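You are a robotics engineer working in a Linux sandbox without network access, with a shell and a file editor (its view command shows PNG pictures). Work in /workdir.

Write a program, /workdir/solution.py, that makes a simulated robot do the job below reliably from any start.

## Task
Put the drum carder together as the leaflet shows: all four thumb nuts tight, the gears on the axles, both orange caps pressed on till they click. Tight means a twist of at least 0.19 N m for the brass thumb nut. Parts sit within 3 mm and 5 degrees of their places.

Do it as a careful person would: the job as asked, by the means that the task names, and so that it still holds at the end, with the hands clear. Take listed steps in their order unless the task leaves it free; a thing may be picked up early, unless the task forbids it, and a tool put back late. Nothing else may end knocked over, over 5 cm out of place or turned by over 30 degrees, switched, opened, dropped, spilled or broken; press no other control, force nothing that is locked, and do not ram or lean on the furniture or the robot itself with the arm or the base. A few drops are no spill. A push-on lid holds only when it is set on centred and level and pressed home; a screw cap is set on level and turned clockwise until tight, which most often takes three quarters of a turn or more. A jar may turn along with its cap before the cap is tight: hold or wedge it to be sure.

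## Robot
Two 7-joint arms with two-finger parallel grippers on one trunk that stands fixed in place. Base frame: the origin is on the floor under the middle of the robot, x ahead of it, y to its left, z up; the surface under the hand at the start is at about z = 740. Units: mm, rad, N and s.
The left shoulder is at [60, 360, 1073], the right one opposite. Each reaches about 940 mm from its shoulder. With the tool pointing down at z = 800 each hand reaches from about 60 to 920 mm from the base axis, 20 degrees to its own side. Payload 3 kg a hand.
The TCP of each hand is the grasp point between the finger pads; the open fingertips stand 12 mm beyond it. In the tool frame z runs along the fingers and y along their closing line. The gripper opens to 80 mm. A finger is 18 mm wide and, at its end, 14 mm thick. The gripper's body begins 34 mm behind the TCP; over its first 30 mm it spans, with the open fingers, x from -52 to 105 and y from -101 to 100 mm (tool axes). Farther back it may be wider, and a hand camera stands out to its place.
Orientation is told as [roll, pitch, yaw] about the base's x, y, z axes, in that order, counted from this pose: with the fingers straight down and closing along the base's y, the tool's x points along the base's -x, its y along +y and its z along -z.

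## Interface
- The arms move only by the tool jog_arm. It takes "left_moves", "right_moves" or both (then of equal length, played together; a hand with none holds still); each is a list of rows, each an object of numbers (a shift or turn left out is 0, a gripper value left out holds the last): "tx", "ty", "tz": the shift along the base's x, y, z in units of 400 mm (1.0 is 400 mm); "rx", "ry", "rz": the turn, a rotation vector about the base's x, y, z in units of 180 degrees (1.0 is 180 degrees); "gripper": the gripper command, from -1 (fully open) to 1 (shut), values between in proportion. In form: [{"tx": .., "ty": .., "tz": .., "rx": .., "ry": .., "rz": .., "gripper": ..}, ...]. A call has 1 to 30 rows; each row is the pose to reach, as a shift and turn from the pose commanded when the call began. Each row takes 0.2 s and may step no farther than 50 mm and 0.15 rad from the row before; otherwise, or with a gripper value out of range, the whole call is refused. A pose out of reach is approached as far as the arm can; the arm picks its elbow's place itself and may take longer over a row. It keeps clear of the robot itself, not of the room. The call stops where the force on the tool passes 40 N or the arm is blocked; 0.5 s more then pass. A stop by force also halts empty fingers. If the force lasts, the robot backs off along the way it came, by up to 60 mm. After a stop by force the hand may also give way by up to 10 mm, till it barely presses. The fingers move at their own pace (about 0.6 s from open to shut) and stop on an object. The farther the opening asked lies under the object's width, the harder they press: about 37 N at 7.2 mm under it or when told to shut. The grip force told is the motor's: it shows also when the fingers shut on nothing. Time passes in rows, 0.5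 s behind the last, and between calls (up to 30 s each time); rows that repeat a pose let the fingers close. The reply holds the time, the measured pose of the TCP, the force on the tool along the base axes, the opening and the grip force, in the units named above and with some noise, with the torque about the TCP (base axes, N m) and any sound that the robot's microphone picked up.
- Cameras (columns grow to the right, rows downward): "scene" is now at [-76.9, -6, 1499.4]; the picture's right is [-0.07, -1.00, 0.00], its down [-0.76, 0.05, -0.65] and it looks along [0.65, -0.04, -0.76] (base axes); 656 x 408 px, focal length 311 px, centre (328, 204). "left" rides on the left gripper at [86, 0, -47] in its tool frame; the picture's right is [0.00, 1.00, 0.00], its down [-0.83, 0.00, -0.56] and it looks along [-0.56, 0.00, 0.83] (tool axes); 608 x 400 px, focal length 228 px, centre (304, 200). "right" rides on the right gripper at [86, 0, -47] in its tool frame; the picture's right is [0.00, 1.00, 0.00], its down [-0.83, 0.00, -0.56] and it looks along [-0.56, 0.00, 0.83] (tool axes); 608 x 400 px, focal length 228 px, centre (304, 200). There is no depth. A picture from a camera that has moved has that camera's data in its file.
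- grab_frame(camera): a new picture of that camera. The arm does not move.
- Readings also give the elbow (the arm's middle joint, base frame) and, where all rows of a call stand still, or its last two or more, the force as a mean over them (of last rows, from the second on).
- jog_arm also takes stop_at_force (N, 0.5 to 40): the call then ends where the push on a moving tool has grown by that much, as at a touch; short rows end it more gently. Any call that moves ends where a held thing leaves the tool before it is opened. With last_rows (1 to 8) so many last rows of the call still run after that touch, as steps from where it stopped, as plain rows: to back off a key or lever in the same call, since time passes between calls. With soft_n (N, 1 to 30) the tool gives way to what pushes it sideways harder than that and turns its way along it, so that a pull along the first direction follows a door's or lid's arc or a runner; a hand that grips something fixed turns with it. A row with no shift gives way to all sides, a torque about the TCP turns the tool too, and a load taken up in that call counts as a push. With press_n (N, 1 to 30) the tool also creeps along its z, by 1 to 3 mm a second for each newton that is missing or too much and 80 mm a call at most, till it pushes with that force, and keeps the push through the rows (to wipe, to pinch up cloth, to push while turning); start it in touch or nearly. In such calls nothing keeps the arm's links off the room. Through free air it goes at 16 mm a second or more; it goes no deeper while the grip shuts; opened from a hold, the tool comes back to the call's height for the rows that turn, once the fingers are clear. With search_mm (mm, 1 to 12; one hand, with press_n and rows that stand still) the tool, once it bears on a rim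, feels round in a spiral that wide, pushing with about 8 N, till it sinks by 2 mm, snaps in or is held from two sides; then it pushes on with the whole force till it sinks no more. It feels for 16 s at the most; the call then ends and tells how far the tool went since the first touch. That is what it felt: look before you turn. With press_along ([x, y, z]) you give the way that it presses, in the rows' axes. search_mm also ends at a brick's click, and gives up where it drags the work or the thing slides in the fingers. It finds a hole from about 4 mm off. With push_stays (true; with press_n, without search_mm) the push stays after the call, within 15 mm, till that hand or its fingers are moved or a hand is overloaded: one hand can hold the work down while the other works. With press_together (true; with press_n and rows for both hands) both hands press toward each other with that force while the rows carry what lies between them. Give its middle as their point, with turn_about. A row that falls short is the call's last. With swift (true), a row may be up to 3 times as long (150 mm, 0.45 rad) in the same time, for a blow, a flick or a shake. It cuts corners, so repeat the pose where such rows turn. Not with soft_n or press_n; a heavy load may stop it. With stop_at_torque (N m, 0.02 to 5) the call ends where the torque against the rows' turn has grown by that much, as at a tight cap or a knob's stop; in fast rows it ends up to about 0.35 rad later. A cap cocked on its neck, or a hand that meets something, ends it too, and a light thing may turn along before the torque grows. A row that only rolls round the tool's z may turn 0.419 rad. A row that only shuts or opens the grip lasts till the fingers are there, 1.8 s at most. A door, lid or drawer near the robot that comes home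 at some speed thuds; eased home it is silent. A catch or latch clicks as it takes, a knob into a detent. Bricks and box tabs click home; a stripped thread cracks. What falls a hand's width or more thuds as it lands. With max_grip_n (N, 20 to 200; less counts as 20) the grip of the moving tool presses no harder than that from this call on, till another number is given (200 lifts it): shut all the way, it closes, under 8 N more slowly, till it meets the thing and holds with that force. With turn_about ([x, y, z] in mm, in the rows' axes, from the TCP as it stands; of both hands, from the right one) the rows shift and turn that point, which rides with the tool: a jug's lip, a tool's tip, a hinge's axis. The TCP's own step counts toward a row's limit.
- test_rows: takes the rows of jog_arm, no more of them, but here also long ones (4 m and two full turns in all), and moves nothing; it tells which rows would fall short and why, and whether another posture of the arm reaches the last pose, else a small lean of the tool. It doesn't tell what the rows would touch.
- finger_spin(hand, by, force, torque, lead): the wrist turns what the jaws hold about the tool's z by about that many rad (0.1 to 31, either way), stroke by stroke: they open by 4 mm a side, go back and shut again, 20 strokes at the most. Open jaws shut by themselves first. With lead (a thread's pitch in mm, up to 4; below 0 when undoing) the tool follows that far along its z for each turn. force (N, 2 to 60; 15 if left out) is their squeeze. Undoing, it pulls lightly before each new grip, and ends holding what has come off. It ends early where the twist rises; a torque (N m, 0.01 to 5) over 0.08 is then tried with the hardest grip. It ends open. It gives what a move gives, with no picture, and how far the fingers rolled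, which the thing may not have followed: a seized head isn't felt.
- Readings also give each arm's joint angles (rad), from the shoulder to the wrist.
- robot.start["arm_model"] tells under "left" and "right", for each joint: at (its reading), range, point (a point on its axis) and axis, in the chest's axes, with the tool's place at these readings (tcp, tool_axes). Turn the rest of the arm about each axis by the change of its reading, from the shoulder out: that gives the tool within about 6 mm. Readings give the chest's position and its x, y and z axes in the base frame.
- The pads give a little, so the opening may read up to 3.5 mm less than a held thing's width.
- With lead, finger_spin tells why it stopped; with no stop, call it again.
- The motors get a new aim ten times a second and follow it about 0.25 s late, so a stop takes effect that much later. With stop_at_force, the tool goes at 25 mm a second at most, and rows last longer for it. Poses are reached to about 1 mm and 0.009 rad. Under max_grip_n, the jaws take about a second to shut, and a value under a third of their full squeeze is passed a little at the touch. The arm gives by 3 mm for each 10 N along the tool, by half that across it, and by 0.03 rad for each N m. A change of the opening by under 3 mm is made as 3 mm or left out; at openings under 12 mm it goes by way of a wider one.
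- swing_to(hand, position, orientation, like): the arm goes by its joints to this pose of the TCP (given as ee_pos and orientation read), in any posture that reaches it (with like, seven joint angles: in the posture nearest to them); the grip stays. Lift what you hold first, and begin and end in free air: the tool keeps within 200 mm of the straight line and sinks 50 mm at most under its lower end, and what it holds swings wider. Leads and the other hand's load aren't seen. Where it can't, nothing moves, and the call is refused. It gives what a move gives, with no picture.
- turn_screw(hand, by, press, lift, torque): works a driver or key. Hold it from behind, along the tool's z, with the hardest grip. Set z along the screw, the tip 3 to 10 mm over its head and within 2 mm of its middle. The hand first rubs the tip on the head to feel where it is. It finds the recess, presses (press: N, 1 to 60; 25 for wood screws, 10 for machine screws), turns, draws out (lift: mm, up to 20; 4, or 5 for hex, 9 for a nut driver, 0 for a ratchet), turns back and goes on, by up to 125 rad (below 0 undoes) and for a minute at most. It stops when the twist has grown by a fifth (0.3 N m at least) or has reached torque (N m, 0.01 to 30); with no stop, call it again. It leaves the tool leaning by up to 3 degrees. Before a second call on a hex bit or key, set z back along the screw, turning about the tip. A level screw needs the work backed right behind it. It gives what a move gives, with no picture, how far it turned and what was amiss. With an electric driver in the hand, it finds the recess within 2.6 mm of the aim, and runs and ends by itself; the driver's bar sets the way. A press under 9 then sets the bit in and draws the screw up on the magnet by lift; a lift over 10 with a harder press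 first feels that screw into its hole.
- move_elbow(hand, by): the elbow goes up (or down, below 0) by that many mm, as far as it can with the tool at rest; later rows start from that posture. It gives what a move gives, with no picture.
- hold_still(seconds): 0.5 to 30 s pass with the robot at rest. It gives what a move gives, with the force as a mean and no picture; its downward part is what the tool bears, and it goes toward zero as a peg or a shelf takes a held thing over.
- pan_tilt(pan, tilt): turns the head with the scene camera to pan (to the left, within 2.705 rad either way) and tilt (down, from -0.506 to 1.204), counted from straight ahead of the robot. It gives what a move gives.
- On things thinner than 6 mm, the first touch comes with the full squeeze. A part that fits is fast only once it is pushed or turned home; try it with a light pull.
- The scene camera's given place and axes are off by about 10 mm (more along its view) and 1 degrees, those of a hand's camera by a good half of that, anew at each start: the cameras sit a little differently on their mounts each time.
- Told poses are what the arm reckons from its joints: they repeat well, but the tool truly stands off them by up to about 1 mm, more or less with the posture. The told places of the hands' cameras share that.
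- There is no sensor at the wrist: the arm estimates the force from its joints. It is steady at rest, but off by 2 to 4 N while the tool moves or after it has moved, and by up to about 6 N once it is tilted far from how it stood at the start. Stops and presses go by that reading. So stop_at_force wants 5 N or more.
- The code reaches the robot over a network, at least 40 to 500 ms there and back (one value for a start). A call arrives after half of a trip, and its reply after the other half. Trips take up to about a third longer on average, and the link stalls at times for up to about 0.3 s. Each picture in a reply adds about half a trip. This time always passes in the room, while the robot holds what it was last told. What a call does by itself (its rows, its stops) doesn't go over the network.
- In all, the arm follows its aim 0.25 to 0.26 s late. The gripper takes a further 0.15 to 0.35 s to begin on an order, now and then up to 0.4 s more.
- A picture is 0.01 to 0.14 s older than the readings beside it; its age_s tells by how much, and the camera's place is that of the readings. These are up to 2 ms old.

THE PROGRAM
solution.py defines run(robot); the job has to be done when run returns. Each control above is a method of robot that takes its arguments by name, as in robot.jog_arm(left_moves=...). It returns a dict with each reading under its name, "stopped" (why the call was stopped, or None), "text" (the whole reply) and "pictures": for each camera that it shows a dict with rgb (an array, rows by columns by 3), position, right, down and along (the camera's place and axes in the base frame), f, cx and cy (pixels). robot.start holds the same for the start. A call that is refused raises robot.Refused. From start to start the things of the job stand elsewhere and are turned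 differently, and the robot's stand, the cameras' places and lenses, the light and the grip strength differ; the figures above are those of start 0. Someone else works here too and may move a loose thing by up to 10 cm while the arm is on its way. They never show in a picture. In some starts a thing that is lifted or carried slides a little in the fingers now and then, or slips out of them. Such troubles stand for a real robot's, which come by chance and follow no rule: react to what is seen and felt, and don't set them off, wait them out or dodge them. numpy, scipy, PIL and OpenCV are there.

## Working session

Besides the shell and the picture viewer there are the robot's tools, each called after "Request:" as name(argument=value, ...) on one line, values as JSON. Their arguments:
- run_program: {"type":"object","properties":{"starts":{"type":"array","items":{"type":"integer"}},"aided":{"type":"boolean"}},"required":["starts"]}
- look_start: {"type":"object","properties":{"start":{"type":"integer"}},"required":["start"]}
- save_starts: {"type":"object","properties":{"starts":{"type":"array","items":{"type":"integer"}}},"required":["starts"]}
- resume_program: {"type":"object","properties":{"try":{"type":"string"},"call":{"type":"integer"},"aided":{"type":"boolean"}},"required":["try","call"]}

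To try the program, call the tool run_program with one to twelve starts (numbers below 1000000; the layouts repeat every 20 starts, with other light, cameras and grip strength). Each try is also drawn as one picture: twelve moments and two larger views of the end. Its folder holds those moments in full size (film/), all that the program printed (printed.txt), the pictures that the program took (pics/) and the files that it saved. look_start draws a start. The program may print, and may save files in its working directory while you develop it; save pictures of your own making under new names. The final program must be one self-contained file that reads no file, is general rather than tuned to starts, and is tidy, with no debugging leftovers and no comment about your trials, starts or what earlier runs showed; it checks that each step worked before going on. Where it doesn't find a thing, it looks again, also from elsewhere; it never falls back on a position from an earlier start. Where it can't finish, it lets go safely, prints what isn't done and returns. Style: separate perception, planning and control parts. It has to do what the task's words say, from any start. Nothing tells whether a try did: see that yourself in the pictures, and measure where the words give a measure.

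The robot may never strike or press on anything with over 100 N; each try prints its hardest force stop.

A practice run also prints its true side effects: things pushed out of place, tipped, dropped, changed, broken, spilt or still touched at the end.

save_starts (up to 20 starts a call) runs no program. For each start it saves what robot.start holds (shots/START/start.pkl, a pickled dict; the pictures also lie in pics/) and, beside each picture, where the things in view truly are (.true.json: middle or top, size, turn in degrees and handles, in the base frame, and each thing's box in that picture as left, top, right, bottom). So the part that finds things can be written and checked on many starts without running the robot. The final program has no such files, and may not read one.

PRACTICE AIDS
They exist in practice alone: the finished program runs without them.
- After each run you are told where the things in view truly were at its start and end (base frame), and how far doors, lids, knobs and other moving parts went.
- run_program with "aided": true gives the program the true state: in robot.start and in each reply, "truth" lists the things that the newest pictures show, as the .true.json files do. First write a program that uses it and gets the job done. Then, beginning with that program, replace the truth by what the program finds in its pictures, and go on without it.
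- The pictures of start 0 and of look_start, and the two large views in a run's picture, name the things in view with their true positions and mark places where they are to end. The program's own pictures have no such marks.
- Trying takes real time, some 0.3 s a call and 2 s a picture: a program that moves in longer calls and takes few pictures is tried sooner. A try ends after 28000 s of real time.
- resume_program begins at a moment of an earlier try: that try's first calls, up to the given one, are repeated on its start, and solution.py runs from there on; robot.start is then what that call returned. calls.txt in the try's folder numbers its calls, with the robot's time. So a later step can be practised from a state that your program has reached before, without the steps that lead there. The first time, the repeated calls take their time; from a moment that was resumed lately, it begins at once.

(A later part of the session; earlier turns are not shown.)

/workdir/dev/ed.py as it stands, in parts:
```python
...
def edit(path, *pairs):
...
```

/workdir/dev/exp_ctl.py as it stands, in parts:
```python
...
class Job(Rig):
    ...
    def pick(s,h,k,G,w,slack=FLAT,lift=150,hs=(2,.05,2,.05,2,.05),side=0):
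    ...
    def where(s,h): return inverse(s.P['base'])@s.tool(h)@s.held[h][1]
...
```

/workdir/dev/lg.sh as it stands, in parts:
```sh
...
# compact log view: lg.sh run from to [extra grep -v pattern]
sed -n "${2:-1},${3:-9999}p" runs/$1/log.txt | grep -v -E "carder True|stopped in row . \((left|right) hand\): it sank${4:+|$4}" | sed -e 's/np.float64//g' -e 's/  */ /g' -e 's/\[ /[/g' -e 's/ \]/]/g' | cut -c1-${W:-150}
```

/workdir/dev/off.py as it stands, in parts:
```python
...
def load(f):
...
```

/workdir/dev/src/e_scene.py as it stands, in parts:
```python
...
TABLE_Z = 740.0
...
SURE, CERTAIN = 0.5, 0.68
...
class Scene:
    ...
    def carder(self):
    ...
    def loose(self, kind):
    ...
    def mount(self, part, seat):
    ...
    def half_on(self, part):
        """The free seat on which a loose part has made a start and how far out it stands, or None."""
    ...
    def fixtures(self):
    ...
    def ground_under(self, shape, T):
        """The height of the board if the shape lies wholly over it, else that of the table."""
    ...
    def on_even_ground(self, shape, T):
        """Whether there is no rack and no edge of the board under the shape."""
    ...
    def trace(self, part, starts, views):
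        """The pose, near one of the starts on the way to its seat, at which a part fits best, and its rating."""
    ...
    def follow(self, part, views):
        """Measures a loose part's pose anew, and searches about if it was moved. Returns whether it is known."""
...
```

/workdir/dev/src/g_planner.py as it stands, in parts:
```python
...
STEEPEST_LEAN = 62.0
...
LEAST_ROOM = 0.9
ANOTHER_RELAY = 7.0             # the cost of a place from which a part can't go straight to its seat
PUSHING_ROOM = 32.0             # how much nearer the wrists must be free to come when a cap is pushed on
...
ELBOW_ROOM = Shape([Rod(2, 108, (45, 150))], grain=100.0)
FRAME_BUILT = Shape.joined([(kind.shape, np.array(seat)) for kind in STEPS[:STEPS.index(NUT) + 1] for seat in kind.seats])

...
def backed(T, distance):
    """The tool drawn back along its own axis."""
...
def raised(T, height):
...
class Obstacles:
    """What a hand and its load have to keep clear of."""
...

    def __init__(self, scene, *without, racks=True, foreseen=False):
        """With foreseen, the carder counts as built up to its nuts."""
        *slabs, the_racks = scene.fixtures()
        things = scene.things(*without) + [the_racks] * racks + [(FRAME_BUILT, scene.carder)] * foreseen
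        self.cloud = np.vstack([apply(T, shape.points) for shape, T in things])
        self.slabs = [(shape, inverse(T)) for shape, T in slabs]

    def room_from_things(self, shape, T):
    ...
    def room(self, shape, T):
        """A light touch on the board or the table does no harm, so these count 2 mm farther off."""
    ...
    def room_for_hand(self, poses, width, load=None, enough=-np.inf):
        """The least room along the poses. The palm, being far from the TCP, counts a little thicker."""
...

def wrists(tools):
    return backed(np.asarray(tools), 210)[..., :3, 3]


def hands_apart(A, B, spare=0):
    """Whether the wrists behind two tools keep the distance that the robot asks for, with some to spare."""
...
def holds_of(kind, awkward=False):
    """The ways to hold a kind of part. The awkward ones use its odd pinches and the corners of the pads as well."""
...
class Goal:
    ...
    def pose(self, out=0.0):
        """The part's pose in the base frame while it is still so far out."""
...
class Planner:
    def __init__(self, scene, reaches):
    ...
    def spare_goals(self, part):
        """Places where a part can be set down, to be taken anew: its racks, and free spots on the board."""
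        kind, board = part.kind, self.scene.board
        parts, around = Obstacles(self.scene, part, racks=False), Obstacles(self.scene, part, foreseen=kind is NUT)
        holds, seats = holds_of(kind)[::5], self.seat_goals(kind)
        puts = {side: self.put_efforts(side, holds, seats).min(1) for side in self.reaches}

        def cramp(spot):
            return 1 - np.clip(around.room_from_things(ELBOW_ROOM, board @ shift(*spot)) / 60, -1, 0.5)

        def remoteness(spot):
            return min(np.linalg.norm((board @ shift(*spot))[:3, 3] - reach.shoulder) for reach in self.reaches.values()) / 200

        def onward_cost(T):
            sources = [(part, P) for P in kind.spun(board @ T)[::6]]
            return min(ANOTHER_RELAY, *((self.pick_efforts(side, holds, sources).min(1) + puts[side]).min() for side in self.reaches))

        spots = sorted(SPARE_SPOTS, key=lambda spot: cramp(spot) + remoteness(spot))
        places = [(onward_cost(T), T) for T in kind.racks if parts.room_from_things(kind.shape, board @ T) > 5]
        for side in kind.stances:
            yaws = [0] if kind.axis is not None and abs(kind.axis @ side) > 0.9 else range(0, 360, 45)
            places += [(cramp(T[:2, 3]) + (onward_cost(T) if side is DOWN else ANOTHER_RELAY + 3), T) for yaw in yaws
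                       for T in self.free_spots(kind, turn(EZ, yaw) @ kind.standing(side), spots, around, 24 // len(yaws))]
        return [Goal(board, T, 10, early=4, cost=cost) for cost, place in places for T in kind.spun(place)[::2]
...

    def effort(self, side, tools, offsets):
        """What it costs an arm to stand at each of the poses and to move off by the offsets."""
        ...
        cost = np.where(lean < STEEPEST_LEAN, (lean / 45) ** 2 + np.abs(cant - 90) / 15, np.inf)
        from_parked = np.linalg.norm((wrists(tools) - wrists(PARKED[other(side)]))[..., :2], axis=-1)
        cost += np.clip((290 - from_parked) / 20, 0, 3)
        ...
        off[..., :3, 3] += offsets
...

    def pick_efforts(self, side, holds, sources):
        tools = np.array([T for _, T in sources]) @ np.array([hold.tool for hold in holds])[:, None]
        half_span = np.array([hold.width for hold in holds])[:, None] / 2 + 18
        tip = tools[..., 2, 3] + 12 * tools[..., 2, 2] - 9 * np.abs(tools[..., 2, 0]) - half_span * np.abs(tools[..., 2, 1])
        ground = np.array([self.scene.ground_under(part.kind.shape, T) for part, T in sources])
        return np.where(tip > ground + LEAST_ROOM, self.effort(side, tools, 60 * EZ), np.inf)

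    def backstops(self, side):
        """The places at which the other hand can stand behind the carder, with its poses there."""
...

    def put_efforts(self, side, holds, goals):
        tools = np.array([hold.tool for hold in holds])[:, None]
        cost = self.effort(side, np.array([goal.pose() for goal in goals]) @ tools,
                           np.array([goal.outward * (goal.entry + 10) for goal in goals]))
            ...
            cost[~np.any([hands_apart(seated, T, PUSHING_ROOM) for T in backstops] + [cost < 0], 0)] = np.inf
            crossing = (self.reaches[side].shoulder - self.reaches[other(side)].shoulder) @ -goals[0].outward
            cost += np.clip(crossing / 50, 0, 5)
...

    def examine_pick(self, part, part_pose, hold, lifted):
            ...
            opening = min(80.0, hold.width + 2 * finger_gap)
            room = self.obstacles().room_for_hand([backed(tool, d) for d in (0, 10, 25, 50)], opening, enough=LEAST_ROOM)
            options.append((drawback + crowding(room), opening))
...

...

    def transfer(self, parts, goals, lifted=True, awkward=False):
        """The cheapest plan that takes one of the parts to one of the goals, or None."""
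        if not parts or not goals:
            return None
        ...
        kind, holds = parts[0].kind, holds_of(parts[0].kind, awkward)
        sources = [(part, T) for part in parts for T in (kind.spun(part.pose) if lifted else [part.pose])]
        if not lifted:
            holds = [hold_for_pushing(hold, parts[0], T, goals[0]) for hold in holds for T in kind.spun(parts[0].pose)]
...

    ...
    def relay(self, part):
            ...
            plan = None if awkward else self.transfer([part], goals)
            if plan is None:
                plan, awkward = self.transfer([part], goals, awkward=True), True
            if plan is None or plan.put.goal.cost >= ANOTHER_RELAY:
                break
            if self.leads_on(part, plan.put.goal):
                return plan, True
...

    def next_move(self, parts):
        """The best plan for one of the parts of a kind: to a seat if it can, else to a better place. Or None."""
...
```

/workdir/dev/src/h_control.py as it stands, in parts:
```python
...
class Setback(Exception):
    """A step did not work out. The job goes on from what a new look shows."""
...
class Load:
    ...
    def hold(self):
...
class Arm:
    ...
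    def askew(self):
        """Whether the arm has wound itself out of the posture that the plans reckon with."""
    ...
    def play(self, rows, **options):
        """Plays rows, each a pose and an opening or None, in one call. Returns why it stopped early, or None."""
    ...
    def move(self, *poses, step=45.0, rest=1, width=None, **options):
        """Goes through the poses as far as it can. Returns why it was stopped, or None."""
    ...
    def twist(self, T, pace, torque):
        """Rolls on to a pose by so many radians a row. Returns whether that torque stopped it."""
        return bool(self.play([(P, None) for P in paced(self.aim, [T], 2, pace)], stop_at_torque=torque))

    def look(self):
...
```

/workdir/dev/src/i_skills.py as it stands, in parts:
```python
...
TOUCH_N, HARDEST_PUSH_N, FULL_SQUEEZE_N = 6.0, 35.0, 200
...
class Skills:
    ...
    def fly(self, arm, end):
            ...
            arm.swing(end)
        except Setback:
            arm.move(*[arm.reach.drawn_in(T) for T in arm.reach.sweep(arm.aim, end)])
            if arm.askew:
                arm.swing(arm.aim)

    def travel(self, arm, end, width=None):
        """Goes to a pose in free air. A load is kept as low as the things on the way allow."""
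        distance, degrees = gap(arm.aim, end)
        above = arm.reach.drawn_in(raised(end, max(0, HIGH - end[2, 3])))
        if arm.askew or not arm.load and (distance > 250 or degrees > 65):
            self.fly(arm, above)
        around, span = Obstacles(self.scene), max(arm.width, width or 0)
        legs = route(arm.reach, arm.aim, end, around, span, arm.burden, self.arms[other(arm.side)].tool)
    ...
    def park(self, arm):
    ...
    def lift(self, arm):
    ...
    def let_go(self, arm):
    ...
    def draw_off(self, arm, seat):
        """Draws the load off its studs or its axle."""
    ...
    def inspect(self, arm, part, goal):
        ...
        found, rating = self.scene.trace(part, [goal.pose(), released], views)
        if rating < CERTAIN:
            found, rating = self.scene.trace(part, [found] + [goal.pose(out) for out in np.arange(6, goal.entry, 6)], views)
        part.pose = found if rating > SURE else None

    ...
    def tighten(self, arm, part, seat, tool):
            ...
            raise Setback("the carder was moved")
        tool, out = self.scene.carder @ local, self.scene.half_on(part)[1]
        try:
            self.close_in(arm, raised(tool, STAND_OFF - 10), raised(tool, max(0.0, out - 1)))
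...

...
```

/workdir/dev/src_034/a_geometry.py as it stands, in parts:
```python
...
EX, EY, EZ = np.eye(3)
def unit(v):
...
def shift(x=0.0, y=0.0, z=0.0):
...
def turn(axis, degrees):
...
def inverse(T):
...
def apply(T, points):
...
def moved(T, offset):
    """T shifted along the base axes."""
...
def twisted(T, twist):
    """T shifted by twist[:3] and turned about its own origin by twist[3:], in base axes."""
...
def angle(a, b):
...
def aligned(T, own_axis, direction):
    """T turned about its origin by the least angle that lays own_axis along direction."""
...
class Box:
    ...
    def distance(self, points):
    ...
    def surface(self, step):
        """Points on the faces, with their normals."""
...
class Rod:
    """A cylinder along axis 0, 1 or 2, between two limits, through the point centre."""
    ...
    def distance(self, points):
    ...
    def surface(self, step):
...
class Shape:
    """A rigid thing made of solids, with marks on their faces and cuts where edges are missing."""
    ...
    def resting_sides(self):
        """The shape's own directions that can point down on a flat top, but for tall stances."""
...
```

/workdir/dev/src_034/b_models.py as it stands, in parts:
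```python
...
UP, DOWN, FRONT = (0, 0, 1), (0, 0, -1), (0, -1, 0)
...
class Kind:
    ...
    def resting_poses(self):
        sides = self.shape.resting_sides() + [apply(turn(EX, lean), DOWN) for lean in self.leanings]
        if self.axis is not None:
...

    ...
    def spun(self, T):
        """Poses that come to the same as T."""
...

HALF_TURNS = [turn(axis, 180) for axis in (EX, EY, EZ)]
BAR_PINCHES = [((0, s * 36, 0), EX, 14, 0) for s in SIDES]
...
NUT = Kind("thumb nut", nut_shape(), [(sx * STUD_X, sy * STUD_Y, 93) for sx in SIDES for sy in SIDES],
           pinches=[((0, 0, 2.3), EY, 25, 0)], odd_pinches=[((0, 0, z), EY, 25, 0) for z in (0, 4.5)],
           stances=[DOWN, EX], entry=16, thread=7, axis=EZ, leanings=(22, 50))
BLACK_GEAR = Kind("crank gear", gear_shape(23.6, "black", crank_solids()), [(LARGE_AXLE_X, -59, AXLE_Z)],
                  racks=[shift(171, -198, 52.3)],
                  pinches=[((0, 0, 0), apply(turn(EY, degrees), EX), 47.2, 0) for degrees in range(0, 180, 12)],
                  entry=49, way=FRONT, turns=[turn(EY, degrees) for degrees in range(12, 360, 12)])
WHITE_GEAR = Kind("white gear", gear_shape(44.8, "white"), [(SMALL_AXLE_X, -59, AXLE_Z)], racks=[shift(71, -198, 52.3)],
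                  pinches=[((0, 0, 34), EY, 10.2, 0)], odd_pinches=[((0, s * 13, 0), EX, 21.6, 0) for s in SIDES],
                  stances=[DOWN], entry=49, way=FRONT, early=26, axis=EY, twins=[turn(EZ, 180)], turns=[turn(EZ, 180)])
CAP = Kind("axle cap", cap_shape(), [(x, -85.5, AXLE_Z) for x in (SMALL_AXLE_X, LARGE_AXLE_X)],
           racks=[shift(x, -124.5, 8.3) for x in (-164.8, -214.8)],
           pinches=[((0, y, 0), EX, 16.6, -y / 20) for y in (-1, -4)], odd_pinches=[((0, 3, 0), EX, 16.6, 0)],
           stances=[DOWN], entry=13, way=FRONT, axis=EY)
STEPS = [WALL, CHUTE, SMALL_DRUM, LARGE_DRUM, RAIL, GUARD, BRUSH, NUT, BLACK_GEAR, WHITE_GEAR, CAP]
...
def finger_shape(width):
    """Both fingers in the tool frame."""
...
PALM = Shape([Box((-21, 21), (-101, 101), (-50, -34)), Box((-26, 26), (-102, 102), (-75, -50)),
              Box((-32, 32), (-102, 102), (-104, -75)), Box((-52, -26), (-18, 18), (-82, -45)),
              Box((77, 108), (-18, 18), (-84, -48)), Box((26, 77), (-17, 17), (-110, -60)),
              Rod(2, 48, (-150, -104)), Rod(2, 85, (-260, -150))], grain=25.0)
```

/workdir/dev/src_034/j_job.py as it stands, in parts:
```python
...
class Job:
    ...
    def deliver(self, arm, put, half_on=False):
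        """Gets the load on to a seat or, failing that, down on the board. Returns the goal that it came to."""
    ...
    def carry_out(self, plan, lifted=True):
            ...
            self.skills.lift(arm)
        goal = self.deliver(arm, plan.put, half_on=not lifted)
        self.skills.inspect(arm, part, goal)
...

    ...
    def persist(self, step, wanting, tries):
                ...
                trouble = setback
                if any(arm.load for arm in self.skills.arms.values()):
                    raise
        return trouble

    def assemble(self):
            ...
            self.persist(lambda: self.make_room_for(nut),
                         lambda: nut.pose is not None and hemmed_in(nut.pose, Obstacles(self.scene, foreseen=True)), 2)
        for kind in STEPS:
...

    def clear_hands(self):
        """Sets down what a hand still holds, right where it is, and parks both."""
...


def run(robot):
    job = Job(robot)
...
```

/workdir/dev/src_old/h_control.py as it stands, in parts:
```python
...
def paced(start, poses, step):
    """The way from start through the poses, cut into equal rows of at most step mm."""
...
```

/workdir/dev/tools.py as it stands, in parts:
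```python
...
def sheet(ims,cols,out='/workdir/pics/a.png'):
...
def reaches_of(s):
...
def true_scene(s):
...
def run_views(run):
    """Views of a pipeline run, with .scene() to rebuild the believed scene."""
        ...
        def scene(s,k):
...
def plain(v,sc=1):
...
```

```bash
cd /workdir; grep -H "slipped out\|left the tool" runs/03*/log.txt runs/02[5-9]*/log.txt | sed -e 's/runs.//' -e 's/.log.txt//' -e 's/  */ /g' | cut -c1-140; cat dev/plan_test.py; ls dev /tmp/*.py
```

```text
030_start204: 248.7 #149 stopped: stopped in row 3 (right hand): the held thing left the tool; the commanded pose is now the measured one
030_start204: 248.7 #149 !! SETBACK in move : the feed chute slipped out of the fingers
030_start204: 1152.2 #670 stopped: stopped in row 1 (right hand): the held thing left the tool; the commanded pose is now the measured one
030_start204: 1152.2 #670 !! SETBACK in move : the thumb nut slipped out of the fingers
034_start308: 421.6 #252 stopped: stopped in row 3 (right hand): the held thing left the tool; the commanded pose is now the measured one
034_start308: 421.6 #252 !! SETBACK in move : the bearing rail slipped out of the fingers
034_start309: 339.8 #199 stopped: stopped in row 3 (left hand): the held thing left the tool; the commanded pose is now the measured one
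034_start309: 339.8 #199 !! SETBACK in go : stopped in row 3 (left hand): the held thing left the tool; the commanded pose is now the measur
034_start309: 343.1 #200 !! SETBACK in move : the feed chute slipped out of the fingers
034_start311: 1054.9 #633 stopped: stopped in row 8 (left hand): the held thing left the tool; the commanded pose is now the measured one
034_start311: 1054.9 #633 !! SETBACK in move : the thumb nut slipped out of the fingers
034_start312: 562.5 #356 stopped: stopped in row 4 (left hand): the held thing left the tool; the commanded pose is now the measured one
034_start312: 562.5 #356 !! SETBACK in move : the drum guard slipped out of the fingers
034_start312: 1899.7 #1036 stopped: stopped in row 4 (right hand): the held thing left the tool; the commanded pose is now the measured one
034_start312: 1899.7 #1036 !! SETBACK in move : the axle cap slipped out of the fingers
034_start314: 937.5 #555 stopped: stopped in row 3 (left hand): the held thing left the tool; the commanded pose is now the measured one
034_start314: 937.5 #555 !! SETBACK in move : the thumb nut slipped out of the fingers
034_start315: 145.5 #85 !! SETBACK in move : the side wall slipped out of the fingers
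034_start315: 146.2 #86 stopped: stopped in row 1 (left hand): the held thing left the tool; the commanded pose is now the measured one
034_start315: 723.4 #468 stopped: stopped in row 8 (right hand): the held thing left the tool; the commanded pose is now the measured one
034_start315: 723.4 #468 !! SETBACK in move : the thumb nut slipped out of the fingers
034_start315: 1201.1 #679 stopped: stopped in row 16 (left hand): the held thing left the tool; the commanded pose is now the measured one
034_start315: 1201.1 #679 !! SETBACK in move : the thumb nut slipped out of the fingers
034_start318: 2762.5 #1176 stopped: stopped in row 24 (right hand): the held thing left the tool; the commanded pose is now the measured one
034_start318: 2801.8 #1198 stopped: stopped in row 8 (right hand): the held thing left the tool; the commanded pose is now the measured one
034_start318: 2829.2 #1214 stopped: stopped in row 5 (right hand): the held thing left the tool; the commanded pose is now the measured one
034_start318: 3025.7 #1266 stopped: stopped in row 5 (right hand): the held thing left the tool; the commanded pose is now the measured one
027_start202: 90.1 #45 stopped: stopped in row 3 (left hand): the held thing left the tool; the commanded pose is now the measured one
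027_start202: 90.1 #45 !! SETBACK in move : the side wall slipped out of the fingers
exec(open('dev/tools.py').read())
import time
def relay(pl,sc,parts,tag):
    t=time.time()
    for q in parts:
        P=pl.relay(q)[0]
        if P:
            print(f'  {tag} {q.kind.name:12s}',P.side[0],'tilt %.0f'%angle(q.pose[:3,2],EZ),'pick',tdesc(P.pick.pose@P.hold.tool,sc.board),'o%.0f'%P.pick.opening,'| put',tdesc(P.put.goal.pose()@P.hold.tool,sc.board),round(time.time()-t,1))
            q.pose=P.put.goal.pose(); return q
    print('  NONE',tag,parts[0].kind.name)
for s in map(int,sys.argv[1:]):
    sc=true_scene(s); pl=Planner(sc,reaches_of(s)); print('start',s,sc.board[:2,3])
    for q in sc.loose(NUT):
        if hemmed_in(q.pose,Obstacles(sc,foreseen=True)): relay(pl,sc,[q],'early')
    for kind in STEPS:
        for _ in kind.seats:
            t=time.time(); parts=sc.loose(kind)
            for _ in range(3):
                P=pl.next_move(parts)
                if P is None or P.put.goal.seat: break
                q=P.pick.part; print(f'  relay {q.kind.name:12s}',P.side[0],'tilt %.0f'%angle(q.pose[:3,2],EZ),'pick',tdesc(P.pick.pose@P.hold.tool,sc.board),'o%.0f'%P.pick.opening,'| put',tdesc(P.put.goal.pose()@P.hold.tool,sc.board),round(time.time()-t,1)); q.pose=P.put.goal.pose(); t=time.time()
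            if P is None: print(' ',kind.name,'NONE',round(time.time()-t,1)); part,seat=parts[0],sc.free_seats(kind)[0]
            else:
                part,seat=P.pick.part,P.put.goal.seat
                print(f'  {kind.name:12s}',P.side[0],'pick',tdesc(P.pick.pose@P.hold.tool,sc.board),'o%.0f'%P.pick.opening,'| put',tdesc(P.put.goal.pose()@P.hold.tool,sc.carder),'short',P.put.short,'bs',P.put.backstop,'gc %.1f'%P.put.goal.cost,round(time.time()-t,1))
            if kind is NUT:
                part.pose=sc.carder@shift(*seat)@shift(z=7); f=pl.spinning(seat); print('     spin',f and (f[0],tdesc(f[1],sc.carder)) or 'NONE')
            if kind is WHITE_GEAR and P:
                part.pose=P.put.goal.pose(P.put.short); P=pl.homing(part,*sc.half_on(part)); print('     home',P and (P.side,tdesc(P.put.goal.pose()@P.hold.tool,sc.carder)) or 'NONE')
            sc.mount(part,seat)
    sys.stdout.flush()
/tmp/a.py
/tmp/c1.py
/tmp/capt.py
/tmp/d1.py
/tmp/e1.py
/tmp/e2.py
/tmp/f1.py
/tmp/f2.py
/tmp/f3.py
/tmp/leaf.py
/tmp/m1.py
/tmp/mk.py
/tmp/old_solution.py
/tmp/p1.py
/tmp/p2.py
/tmp/p3.py
/tmp/p4.py
/tmp/p5.py
/tmp/p6.py
/tmp/p7.py
/tmp/s1.py
/tmp/t.py
/tmp/t1.py
/tmp/t2.py
/tmp/t3.py
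/tmp/t4.py
/tmp/v1.py

dev:
base.py
build.sh
cal0.py
ckpt
ed.py
exp_ctl.py
hooks.py
last.sh
lg.sh
m1.txt
m_survey.txt
mk.sh
mk2.sh
off.py
plan_test.py
quiet.txt
sheet.py
src
src_027
src_030
src_034
src_old
t.py
t1.py
tools.py
x1.py
x2.py
x3.py
```

```bash
cd /workdir; cat > /tmp/t3.py <<'E'
exec(open('/workdir/dev/tools.py').read())
V=run_views('034_start301'); sc=V.scene(18)
nuts=[p for p in sc.loose(NUT) if p.pose is not None]
nb=min(nuts,key=lambda p:np.linalg.norm(p.pose[:3,3]-[495,-44,754])); print(nb.pose[:3,3])
dense=np.vstack([s.surface(1.0)[0] for s in NUT.shape.solids])
for k in (18,19,20):
    T=V[k].tool; print(k,V.data[k]['width'],T[:3,3],[round(finger_shape(w).distance(apply(inverse(T)@shift(495,-44,754),dense)).min(),1) for w in (41,25)], apply(inverse(T),np.array([495,-44,754.])))
sheet([plain(V[k]) for k in (18,19,20,21)],2)
E
python /tmp/t3.py; sed -n 44,50p runs/034_start301/calls.txt | cut -c1-200
```

```text
[494.88 -44.31 752.98]
18 40.9 [508.   -3.2 809.3] [np.float64(34.9), np.float64(35.1)] [-17.22 -42.07  53.16]
19 25.1 [501.33   0.4  764.83] [np.float64(-1.5), np.float64(4.6)] [-16.98 -42.14   8.04]
20 25.1 [421.42  94.46 822.59] [np.float64(142.2), np.float64(142.1)] [141.4  -17.79  94.76]
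44 84.3 s grab_frame
45 87.2 s jog_arm
46 88.8 s jog_arm
47 89.0 s grab_frame
48 90.3 s jog_arm
49 91.6 s jog_arm
50 92.7 s jog_arm
```

View /workdir/pics/a.png

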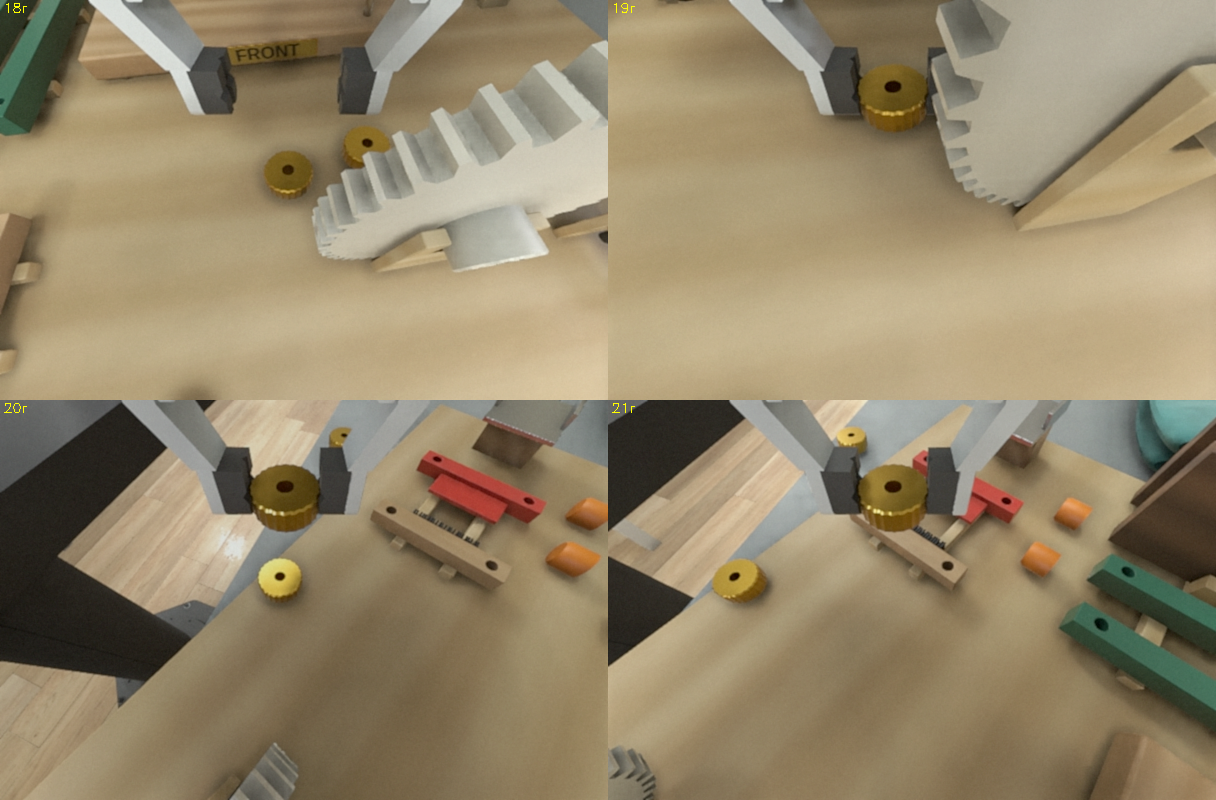

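```bash
cd /workdir; grep -rhoE "stopped in row [0-9]+ \((left|right) hand\): [^;]{0,110}" runs/0*/log.txt runs/0*/printed.txt 2>/dev/null | sed -E -e 's/row [0-9]+/row N/' -e 's/(left|right) hand/hand/' -e 's/[0-9]+\.?[0-9]*/#/g' | sort | uniq -c | sort -rn | head -20; sed -n '/#1160/,/#1200/p' runs/034_start318/log.txt | cut -c1-170 | head -30
```

```text
    381 stopped in row N (hand): the torque grew by the amount asked
    121 stopped in row N (hand): it sank and bears again, or is held from two sides
     18 stopped in row N (hand): the held thing left the tool
     16 stopped in row N (hand): the force on the tool changed by as much as was asked
      9 stopped in row N (hand): the arm was blocked (arm near the other arm)
      7 stopped in row N (hand): the force on the tool passed its limit at # N (the readings are from after the stop)
      4 stopped in row N (hand): the arm was blocked (forearm on something outside)
      3 stopped in row N (hand): the arm was blocked (forearm on the other arm)
      3 stopped in row N (hand): the arm was blocked
```

```bash
cd /workdir; cat > /tmp/p8.py <<'E'
import sys; sys.path.insert(0,'/workdir/dev')
from ed import edit
edit('src/b_models.py',
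'''           pinches=[((0, 0, 2.3), EY, 25, 0)], odd_pinches=[((0, 0, z), EY, 25, 0) for z in (0, 4.5)],
           stances=[DOWN, EX], entry=16''',
'''           pinches=[((0, 0, 2.3), EX, 25, 0)], odd_pinches=[((0, 0, z), EX, 25, 0) for z in (0, 4.5)],
           stances=[DOWN, tipped(20), tipped(90), tipped(105)], entry=16''',
'''           stances=[DOWN], entry=13, way=FRONT, axis=EY)''',
'''           stances=[DOWN, tipped(-25), tipped(25)], entry=13, way=FRONT, axis=EY)''',
'''HALF_TURNS = [''',
'''def tipped(degrees):
    """A stance in which a part is let go tilted about its x, to topple the rest of the way by itself."""
    return apply(turn(EX, degrees), DOWN)


HALF_TURNS = [''',
'[apply(turn(EX, lean), DOWN) for lean in self.leanings]','[tipped(lean) for lean in self.leanings]')
edit('src/g_planner.py',
'''FRAME_BUILT = ''','''NUT_BERTH = Shape([Rod(2, 15, (-7, 9.5))], grain=4.0)
FRAME_BUILT = ''',
('    def __init__(self, scene, *without, racks=True','        self.cloud = '),
'''    def __init__(self, scene, *without, racks=True, foreseen=False, wanted=None):
        """With foreseen, the carder counts as built up to its nuts. Loose nuts tip at a touch: all but a wanted one get a berth."""
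        *slabs, the_racks = scene.fixtures()
        things = scene.things(*without) + [the_racks] * racks + [(FRAME_BUILT, scene.carder)] * foreseen
        things += [(NUT_BERTH, nut.pose) for nut in scene.loose(NUT) if nut.pose is not None and nut not in (*without, wanted)]
''',
'room = self.obstacles().room_for_hand([backed(tool, d)','room = self.obstacles(wanted=part).room_for_hand([backed(tool, d)',
'''            yaws = [0] if kind.axis is not None and abs(kind.axis @ side) > 0.9 else range(0, 360, 45)
            places += [(cramp(T[:2, 3]) + (onward_cost(T) if side is DOWN else ANOTHER_RELAY + 3), T) for yaw in yaws
''','''            yaws = [0] if kind.axis is not None and abs(kind.axis @ side) > 0.99 else range(0, 360, 45)
            detour = ANOTHER_RELAY + angle(side, DOWN) / 30
            places += [(cramp(T[:2, 3]) + (onward_cost(T) if side is DOWN else detour), T) for yaw in yaws
''',
'''            if plan is None:
                plan, awkward = self.transfer([part], goals, awkward=True), True
''','''            if plan is None or plan.put.goal.cost > ANOTHER_RELAY + 2.5:
                plan, awkward = self.transfer([part], goals, awkward=True) or plan, True
''')
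edit('src/i_skills.py',
'''[found] + [goal.pose(out) for out in np.arange(6, goal.entry, 6)], views)''',
'''[found] + [goal.pose(out) for out in outs], views)''',
'''        if rating < CERTAIN:
            found, rating = self.scene.trace(''','''        if rating < CERTAIN:
            outs = np.arange(6 - 2.5 * part.kind.thread, goal.entry, 6)
            found, rating = self.scene.trace(''',
'''        tool, out = self.scene.carder @ local, self.scene.half_on(part)[1]
''','''        if not (self.scene.follow(part, views) and self.scene.half_on(part)):
            raise Setback("the nut is not on its stud")
        tool, out = self.scene.carder @ local, self.scene.half_on(part)[1]
''')
edit('src/j_job.py',
('''        except Setback:
            if part.pose is not None and part.kind.alike''','        goal = self.deliver('),
'''        except Setback:
            self.planner.failures.append((plan.side, plan.pick.pose @ plan.hold.tool))
            raise
        try:
            if lifted and half_on:
                self.skills.draw_off(arm, half_on[0])
            if lifted:
                self.skills.lift(arm)
        except Setback:
            if arm.load is None:
                raise
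''',
'''                if any(arm.load for arm in self.skills.arms.values()):
                    raise
''','''                self.empty_hands()
''',
'Obstacles(self.scene, foreseen=True)), 2)','Obstacles(self.scene, foreseen=True, wanted=nut)), 2)',
('    def clear_hands(self):','def run(robot)'),
'''    def empty_hands(self):
        """Sets down what a hand still holds, right where it is."""
        for arm in self.skills.arms.values():
            with contextlib.suppress(Setback):
                if arm.load:
                    part = arm.load.part
                    arm.move(raised(arm.aim, TABLE_Z - arm.aim[2, 3]), step=5, stop_at_force=TOUCH_N)
                    self.skills.let_go(arm)
                    part.pose, part.last_seen = None, part.pose[:3, 3]

    def clear_hands(self):
        self.empty_hands()
        for arm in self.skills.arms.values():
            with contextlib.suppress(Setback):
                self.skills.park(arm)


''')
E
python /tmp/p8.py; cat > dev/drop_test.py <<'E'
"""drop_test.py layout seed kind… : parts dropped in every resting stance, planned back to the seat."""
exec(open('/workdir/dev/tools.py').read())
import time
def topple(sc,part,T):
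    kind=part.kind
    if kind not in (NUT,CAP): return T
    down=-T[2,:3]; sides=[s for s in kind.shape.resting_sides()]
    ax=T[:3,:3]@kind.axis; t=angle(ax,EZ)
    want=(0 if t<39 else 90 if 74<t<114 else t) if kind is NUT else (90 if 45<t<135 else t)
    if abs(want-t)<1: return T
    new=np.sin(np.radians(want))*unit(ax*[1,1,0])+np.cos(np.radians(want))*EZ
    R=aligned(T,kind.axis,new); return moved(R,EZ*(sc.ground_under(kind.shape,R)-apply(R,kind.shape.points)[:,2].min()))
def built(s,kind,k):
    sc=true_scene(s)
    for K in STEPS:
        for n,(p,seat) in enumerate(zip([p for p in sc.parts if p.kind is K],K.seats)):
            if K is kind and n==k: 
                for q in sc.loose(kind)[1:]: 
                    if kind is NUT or kind is CAP or True: pass
                return sc,p
            sc.mount(p,seat)
s,seed=map(int,sys.argv[1:3]); rng=np.random.default_rng(seed)
for name in sys.argv[3:]:
    name,_,only=name.partition(':')
    kind=[k for k in STEPS if name in k.name][0]
    for n,rest in enumerate(kind.resting_poses()):
        if only and str(n) not in only: continue
        sc,part=built(s,kind,len(kind.seats)-1); pl=Planner(sc,reaches_of(s)); home=part.pose[:3,3]; seat=(sc.carder@shift(*kind.seats[-1]))[:3,3]; part.pose=None
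        around=Obstacles(sc)
        for _ in range(3000):
            xy=(home+rng.random()*(seat-home))[:2]+rng.normal(size=2)*45
            T=shift(*xy,0)@turn(EZ,rng.random()*360)@rest; T=moved(T,EZ*sc.ground_under(kind.shape,T))
            if around.room_from_things(kind.shape,T)>1 and sc.on_even_ground(kind.shape,T) and (inverse(sc.board)@T)[1,3]<90: break
        else: print(kind.name,n,'no place'); continue
        part.pose=T; line=f"L{s} {kind.name} #{n} down{np.round(-rest[2,:3],1)} at {np.round((inverse(sc.board)@T)[:2,3])} room {around.room_from_things(kind.shape,T):.0f}:"
        for step in range(5):
            t=time.process_time(); P=pl.next_move([part]); t=time.process_time()-t
            if P is None: line+=f' NONE({t:.0f}s)'; break
            a,b=P.pick.pose@P.hold.tool,P.put.goal.pose()@P.hold.tool
            line+=f" [{P.side[0]} {angle(a[:3,2],DOWN):.0f}>{angle(b[:3,2],DOWN):.0f} "+('SEAT' if P.put.goal.seat else f"{np.round(-P.put.goal.place[2,:3],1)}")+f" {t:.0f}s]"
            if P.put.goal.seat: break
            part.pose=topple(sc,part,P.put.goal.pose())
        else: line+=' LOOP'
        print(line,flush=True)
E
export OMP_NUM_THREADS=1; (python dev/drop_test.py 15 1 nut:3 nut:1 nut:3 cap > /tmp/d1.txt 2>&1 &) ; timeout 280 python dev/drop_test.py 1 2 nut:13 nut:3 nut:1 nut:0; cat /tmp/d1.txt
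```

```text
L1 thumb nut #1 down[-0.9  0.5 -0. ] at [  65. -120.] room 30: NONE(27s)
L1 thumb nut #3 down[0. 0. 1.] at [   6. -138.] room 30: NONE(15s)
L1 thumb nut #3 down[0. 0. 1.] at [  44. -112.] room 30: NONE(15s)
L1 thumb nut #1 down[-0.9  0.5 -0. ] at [ 29. -84.] room 20: NONE(34s)
L1 thumb nut #0 down[-0.7 -0.  -0.8] at [-55. -88.] room 23: NONE(30s)
L15 thumb nut #3 down[0. 0. 1.] at [158. -73.] room 14: [r 30>45 [ 0.  -1.   0.3] 9s] [l 35>55 [-0. -0. -1.] 10s] [l 10>10 SEAT 0s]
L15 thumb nut #1 down[-0.9  0.5 -0. ] at [ 185. -105.] room 30: NONE(19s)
L15 thumb nut #3 down[0. 0. 1.] at [  52. -119.] room 30: NONE(15s)
L15 axle cap #0 down[-0.3 -0.   1. ] at [ -66. -177.] room 30: [l 15>42 SEAT 1s]
L15 axle cap #1 down[-0.  1. -0.] at [  13. -119.] room 23: [l 35>60 SEAT 20s]
L15 axle cap #2 down[-0. -1. -0.] at [ -89. -101.] room 30: [l 15>50 [-0.  -0.4 -0.9] 5s] [l 15>42 SEAT 1s]
```

```bash
cd /workdir; cat > /tmp/t4.py <<'E'
exec(open('/workdir/dev/tools.py').read())
exec(open('/workdir/dev/drop_test.py').read().split('s,seed=')[0].split('import time')[1])
sc,part=built(1,NUT,3); part.pose=None
if len(sys.argv)>1:
    for p in sc.loose(WHITE_GEAR)+sc.loose(BLACK_GEAR): p.pose=None
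o=Obstacles(sc); holds=[h for h in holds_of(NUT,True) if angle(h.tool[:3,2],DOWN)<51]
T0=sc.board@shift(0,-400,7)
holds=[h for h in holds if apply(shift(z=7)@h.tool,finger_shape(34).points)[:,2].min()>0.9]
best={}
for h in holds:
    key=(round(np.degrees(np.arcsin(h.tool[2,0]))),); 
    if key not in best or h.tool[2,3]>best[key].tool[2,3]: best[key]=h
print(sorted(best),[round(h.tool[2,3],1) for h in best.values()])
xs=range(-160,241,16)
print('     '+''.join(f'{x:4d}' for x in xs))
for y in range(110,-200,-14):
    row=''
    for x in xs:
        T=sc.board@shift(x,y,7)
        if o.room_from_things(NUT.shape,T)<0: row+='   #'; continue
        n=0
        for yaw in range(0,360,15):
            for h in sorted(best.values(),key=lambda h:abs(h.tool[2,0])):
                tool=T@turn(EZ,yaw)@h.tool
                if o.room_from_things(finger_shape(34),tool)>.9 and o.room(PALM,tool)>3.4: n+=1; break
        row+=f'{n:4d}' if n else '   .'
    print(f'{y:4d} '+row,flush=True)
E
OMP_NUM_THREADS=1 timeout 500 python /tmp/t4.py
```

```text
[(-50,), (-40,), (-30,), (-20,), (-10,), (0,), (10,), (20,), (30,), (40,), (50,)] [np.float64(14.2), np.float64(14.2), np.float64(14.5), np.float64(14.5), np.float64(14.6), np.float64(14.6), np.float64(14.4), np.float64(14.4), np.float64(13.8), np.float64(13.8), np.float64(13.0)]
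     -160-144-128-112 -96 -80 -64 -48 -32 -16   0  16  32  48  64  80  96 112 128 144 160 176 192 208 224 240
 110    .   .   .   .   .   .   .   .   .   .   .   .   .   .   .   .   .   .   .   .   .   .   .   .   .   2
  96    .   .   .   .   .   .   .   .   .   .   .   .   .   .   .   .   .   .   .   .   .   .   .   .   .   .
  82    1   .   .   .   .   .   .   .   .   .   .   .   .   .   .   .   .   .   .   .   .   .   .   .   #   #
  68    3   2   2   .   .   .   .   .   .   .   .   .   .   .   .   .   .   .   .   .   .   .   .   #   #   #
  54    #   #   #   #   #   #   #   #   #   #   #   #   #   #   #   #   #   #   #   #   .   .   .   .   #   #
  40    #   #   #   #   #   #   #   #   #   #   #   #   #   #   #   #   #   #   #   #   .   .   .   .   3   3
  26    #   #   #   #   #   #   #   #   #   #   #   #   #   #   #   #   #   #   #   #   .   4   3   .   2   2
  12   11   5   4   #   #   #   #   #   #   #   #   #   #   #   #   #   #   #   #   #   .   7   6   #   #   #
  -2   17  16   6   #   #   #   #   #   #   #   #   #   #   #   #   #   #   #   #   #   1   7   6   #   #   #
 -16   17  15   6   #   #   #   #   #   #   #   #   #   #   #   #   #   #   #   #   #   .   7   6   3   2   5
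 -30    9   6   4   #   #   #   #   #   #   #   #   #   #   #   #   #   #   #   #   #   2   9  11  10  11  12
 -44    #   #   #   #   #   #   #   #   #   #   #   #   #   #   #   #   #   #   #   #   4  12  14  17  18  18
 -58    #   #   #   #   #   #   #   #   #   #   #   #   #   #   #   #   #   #   #   #   6  14  13  18  20  20
 -72   16  12  11   6   3   2   1   1   1   .   .   .   .   .   .   .   .   .   .   4  10  15  18  19  21  18
 -86   13  15  16  14  12   8   6   4   1   1   1   .   .   .   .   .   .   .   .   6  15  12  14  18  15  16
-100   14  18  17  15  14  13  10   6   3   1   1   1   .   .   .   .   .   .   .   3  11  17  15  18  12   7
-114    #  14  14  16  14  14  10   5   3   2   1   .   .   .   .   .   1   2   2   2   9   9  17  18  11   #
-128    #  12  12  18  16  15  11   7   4   4   2   .   .   .   .   .   .   1   2   6   8  10  14  16  13   #
-142    #  16  20  22  20  18  15   9   8   7   4   .   .   .   .   .   .   2   3   5   7  10  14  15  15   9
-156   13  18  24  21  21  22  20  15  13  10   7   2   .   .   .   .   .   1   2   3   3   6   9  14   9   5
-170    #   #   #   #   #  24  21  20  14  12   7   2   .   .   .   .   .   .   .   .   .   1   6  10   8   #
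-184    #   #   #   #   #  23  21  20  17  15   7   1   .   #   #   #   #   .   .   #   #   #   #   4  13   #
-198   24  24  24  24  24  24  22  22  18  17  13   8   2   #   #   #   #   .   .   #   #   #   #   1  11   8
```

```bash
cd /workdir; for f in runs/03[04]*/log.txt runs/027*/log.txt; do awk -v f=$f '/ grip /{g=$1} /PLAN/{p=$0} /slipped out/{s=$1; n=$0; sub(/.*the /,"",n); pend=1; sub(/.*PLAN /,"",p); printf "%s +%.1fs %s\n", substr(f,6,12), s-g, substr(p,1,95)} /FIND AGAIN/{if(pend) print "        " $0} / found /{if(pend){print "        " $0; pend=0}}' $f; done | sed -e 's/  */ /g' | cut -c1-150; grep -c SLID runs/034*/log.txt
```

```text
030_start204 +1.5s feed chute right pick [-210 -295 40] y-144 l[2 7] o66 | put [ -70 -139 42] y90 l[10 0] sho
 248.7 #149 FIND AGAIN feed chute [383.8 317.9 805.2]
 267.9 #159 found [-218.9 -292.4 3.5 58.3 26.6 -119.4] cpu 14
030_start204 +2.0s thumb nut right pick [ -63 -285 14] y-96 l[23 -2] o34 | put [-242 -252 17] y140 l[16 19] sh
 1152.2 #670 FIND AGAIN thumb nut [346. 174.4 785.7]
 1169.8 #678 found [ -62.4 -280.9 3.6 36.3 3.4 -0. ] cpu 11
034_start308 +3.0s bearing rail right pick [-177 -72 19] y-90 l[0 0] o30 | put [220 -55 12] y45 l[0 0] short 2
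 421.6 #252 FIND AGAIN bearing rail [588.5 64.7 826.6]
 439.9 #263 found [-178.1 -19.5 14.9 -0. 0. 89.1] cpu 15
034_start309 +6.5s feed chute left pick [-239 -154 42] y45 l[-11 11] o66 | put [-111 0 42] y180 l[ 0 -15]
034_start311 +6.4s thumb nut left pick [-158 -298 8] y90 l[-10 0] o41 | put [-76 33 108] y-70 l[9 3] short 0
 1054.9 #633 FIND AGAIN thumb nut [546. 158. 881.6]
 1070.3 #643 found [ -85.4 -110.6 3.1 -0. 0. -0. ] cpu 6
034_start312 +4.5s drum guard left pick [-185 -163 20] y-90 l[0 0] o30 | put [-76 36 87] y-90 l[0 0] short 4.0
 562.5 #356 FIND AGAIN drum guard [587.6 127.8 868. ]
 573.5 #364 found [-167.1 -111.7 6.1 -0. 0. 0.6] cpu 13
034_start312 +5.8s axle cap right pick [-138 -165 18] y131 l[-8 7] o33 | put [-165 -124 17] y90 l[-10 0] sh
 1899.7 #1036 FIND AGAIN axle cap [509.6 136.3 853.9]
 1917.8 #1047 found [-108.4 -144.2 10. 8.1 -0. -68.3] cpu 6
034_start314 +2.1s thumb nut left pick [ -69 -130 13] y80 l[0 0] o41 | put [-76 -34 105] y80 l[0 0] short 0.0 bs
 937.5 #555 FIND AGAIN thumb nut [549.4 -18.8 779. ]
 956.5 #566 found [ -70.2 -128.7 7.1 0. 0. 0. ] cpu 6
034_start315 +1.7s side wall left pick [-268 -7 57] y90 l[-5 0] o30 | put [ 0 -34 55] y0 l[0 5] short 0.0 b
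 145.5 #85 FIND AGAIN side wall [677.9 231.2 825.6]
 159.0 #95 found [-267.5 -6.2 33.8 -0.1 0. 89.8] cpu 12
034_start315 +5.2s thumb nut right pick [ -70 -220 15] y-120 l[0 0] o34 | put [-76 -34 108] y120 l[0 0] short 0.
 723.4 #468 FIND AGAIN thumb nut [488.7 85.3 870.8]
 742.3 #479 found [ -69.6 -157.8 6.9 0. 0.1 -0. ] cpu 12
034_start315 +7.1s thumb nut left pick [-116 -305 8] y-90 l[-15 0] o41 | put [ 75 -35 108] y20 l[ 5 -14] sho
 1201.1 #679 FIND AGAIN thumb nut [462.4 30.9 874.5]
 1214.6 #689 found [ -62.8 -170.2 6.8 -39.9 -175.4 -0. ] cpu 6
027_start202 +2.6s side wall left pick [-267 -8 58] y90 l[-5 0] o30 | put [ 0 -34 55] y-0 l[0 5] short 0.0 
 90.1 #45 FIND AGAIN side wall [676.9 181.2 865.3]
 153.2 #88 FIND AGAIN side wall [676.9 181.2 865.3]
 236.6 #131 FIND AGAIN side wall [676.9 181.2 865.3]
 322.0 #175 FIND AGAIN side wall [676.9 181.2 865.3]
 403.3 #218 FIND AGAIN side wall [676.9 181.2 865.3]
 483.3 #261 found [-296.9 5. 17.1 -73.5 -62.4 62.5] cpu 24
runs/034_start301/log.txt:0
runs/034_start308/log.txt:4
runs/034_start309/log.txt:1
runs/034_start311/log.txt:0
runs/034_start312/log.txt:1
runs/034_start313/log.txt:1
runs/034_start314/log.txt:6
runs/034_start315/log.txt:0
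runs/034_start318/log.txt:0
runs/034_start319/log.txt:0
```

```bash
cd /workdir; cat > /tmp/p9.py <<'E'
import sys; sys.path.insert(0,'/workdir/dev')
from ed import edit
edit('src/b_models.py','tipped(90), tipped(105)], entry=16','tipped(90), tipped(105), UP], entry=16')
edit('src/h_control.py',
'''        return bool(self.play([(P, None) for P in paced(self.aim, [T], 2, pace)], stop_at_torque=torque))
''','''        return "torque" in (self.play([(P, None) for P in paced(self.aim, [T], 2, pace)], stop_at_torque=torque) or "")
''')
edit('src/g_planner.py',
'''def wrists(tools):''','''def above_ground(tools, holds, ground):
    """Whether the fingertips and the palm stay off the ground. tools has a row for each of the holds."""
    up, height = tools[..., 2, :3], tools[..., 2, 3]
    half_span = np.array([hold.width for hold in holds])[:, None] / 2 + 18
    clear = height + 12 * up[..., 2] - 9 * np.abs(up[..., 0]) - half_span * np.abs(up[..., 1]) > ground + LEAST_ROOM
    for box in PALM.solids[:5]:
        clear &= height + up @ box.centre - np.abs(up) @ box.half > TABLE_Z + 2
    return clear


def wrists(tools):''',
('        half_span = np.array([hold.width for hold in holds])[:, None] / 2 + 18\n        tip =','    def backstops('),
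'''        ground = np.array([self.scene.ground_under(part.kind.shape, T) for part, T in sources])
        return self.effort(side, tools, 60 * EZ, above_ground(tools, holds, ground))

''',
('    def effort(self, side, tools, offsets):','        from_parked ='),
'''    def effort(self, side, tools, offsets, allowed=True):
        """What it costs an arm to stand at each of the poses and to move off by the offsets."""
        lean, cant = np.degrees(np.arccos(np.clip([-tools[..., 2, 2], tools[..., 2, 1]], -1, 1)))
        cost = np.where(allowed & (lean < STEEPEST_LEAN), (lean / 45) ** 2 + np.abs(cant - 90) / 15, np.inf)
''',
('        tools = np.array([hold.tool for hold in holds])[:, None]\n','            crossing ='),
'''        tools = np.array([goal.pose() for goal in goals]) @ np.array([hold.tool for hold in holds])[:, None]
        cost = self.effort(side, tools, np.array([goal.outward * (goal.entry + 10) for goal in goals]),
                           above_ground(tools, holds, self.scene.board[2, 3] - goals[0].early))
        if goals[0].backed_up:
            cost[~np.any([hands_apart(tools, T, PUSHING_ROOM) for T in self.backstops(side).values()] + [cost < 0], 0)] = np.inf
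''',
'''    def transfer(self, parts, goals, lifted=True, awkward=False):
        """The cheapest plan that takes one of the parts to one of the goals, or None."""
''','''    def transfer(self, parts, goals, lifted=True, awkward=False, skews=(0,)):
        """The cheapest plan that takes one of the parts to one of the goals, or None.

        skews are degrees about the vertical by which the fingers may come at a part askew."""
''',
'''        sources = [(part, T) for part in parts for T in (kind.spun(part.pose) if lifted else [part.pose])]
''','''        sources = [(part, twisted(T, np.r_[0, 0, 0, np.radians(skew) * EZ])) for part in parts for skew in skews
                   for T in (kind.spun(part.pose) if lifted else [part.pose])]
''',
'''            if plan is None or plan.put.goal.cost >= ANOTHER_RELAY:
                break
''','''            if plan is None and part.kind is NUT and 20 < angle(part.pose[:3, 2], EZ) < 160:
                return self.transfer([part], goals, skews=(-45, -30, -15, 15, 30, 45)), False
            if plan is None or plan.put.goal.cost >= ANOTHER_RELAY:
                break
''')
E
python /tmp/p9.py; sed -n 103,112p dev/src/a_geometry.py; sed -n 56,60p dev/src/a_geometry.py; export OMP_NUM_THREADS=1; (timeout 400 python dev/drop_test.py 15 1 nut:3 nut:1 nut:3 nut:01345 > /tmp/d1.txt 2>&1 &) ; timeout 400 python dev/drop_test.py 1 5 nut:13 nut:3 nut:1 nut:013; sleep 20; cat /tmp/d1.txt
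```

```text
class Box:
    """A block between two limits on each axis. Only outlined solids have edges to match."""

    def __init__(self, x, y, z, colour=None, outlined=True):
        limits = np.array([x, y, z], float)
        self.centre, self.half = limits.mean(1), np.abs(limits[:, 1] - limits[:, 0]) / 2
        self.colour, self.outlined, self.volume = colour, outlined, 8 * self.half.prod()

    def distance(self, points):
        q = np.abs(points - self.centre) - self.half
def twisted(T, twist):
    """T shifted by twist[:3] and turned about its own origin by twist[3:], in base axes."""
    return pose(T[:3, 3] + twist[:3], Rotation.from_rotvec(twist[3:]).as_matrix() @ T[:3, :3])


L1 thumb nut #1 down[-0.9  0.5 -0. ] at [  46. -130.] room 30: NONE(55s)
L1 thumb nut #3 down[0. 0. 1.] at [-11. -77.] room 13: NONE(42s)
L1 thumb nut #3 down[0. 0. 1.] at [  93. -120.] room 30: NONE(31s)
L1 thumb nut #1 down[-0.9  0.5 -0. ] at [ -17. -174.] room 30: [l 40>30 [ 0.  -0.3 -0.9] 7s] [l 10>10 SEAT 0s]
L1 thumb nut #0 down[-0.7 -0.  -0.8] at [  77. -126.] room 30: NONE(60s)
L1 thumb nut #1 down[-0.9  0.5 -0. ] at [  25. -152.] room 30: NONE(42s)
L1 thumb nut #3 down[0. 0. 1.] at [  22. -131.] room 30: NONE(33s)
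L15 thumb nut #3 down[0. 0. 1.] at [158. -73.] room 14: [r 30>45 [ 0.  -1.   0.3] 8s] [r 60>30 [-0. -0. -1.] 8s] [r 5>5 SEAT 0s]
L15 thumb nut #1 down[-0.9  0.5 -0. ] at [ 185. -105.] room 30: [r 25>45 [ 0.  -0.3 -0.9] 17s] [l 10>10 SEAT 0s]
L15 thumb nut #3 down[0. 0. 1.] at [  52. -119.] room 30: NONE(37s)
L15 thumb nut #0 down[-0.7 -0.  -0.8] at [53. 77.] room 11: NONE(66s)
L15 thumb nut #1 down[-0.9  0.5 -0. ] at [ 139. -114.] room 30: [l 14>10 [ 0. -1. -0.] 15s] [l 40>30 [ 0.  -0.3 -0.9] 6s] [l 10>10 SEAT 0s]
L15 thumb nut #3 down[0. 0. 1.] at [157.  28.] room 4: NONE(26s)
L15 thumb nut #4 down[-0.   0.4 -0.9] at [193. -98.] room 30: [l 17>5 [-0. -0. -1.] 7s] [l 10>10 SEAT 0s]
L15 thumb nut #5 down[-0.   0.8 -0.6] at [ 135. -103.] room 30: [r 8>32 [ 0.1 -0.3 -0.9] 12s] [l 10>10 SEAT 0s]
```

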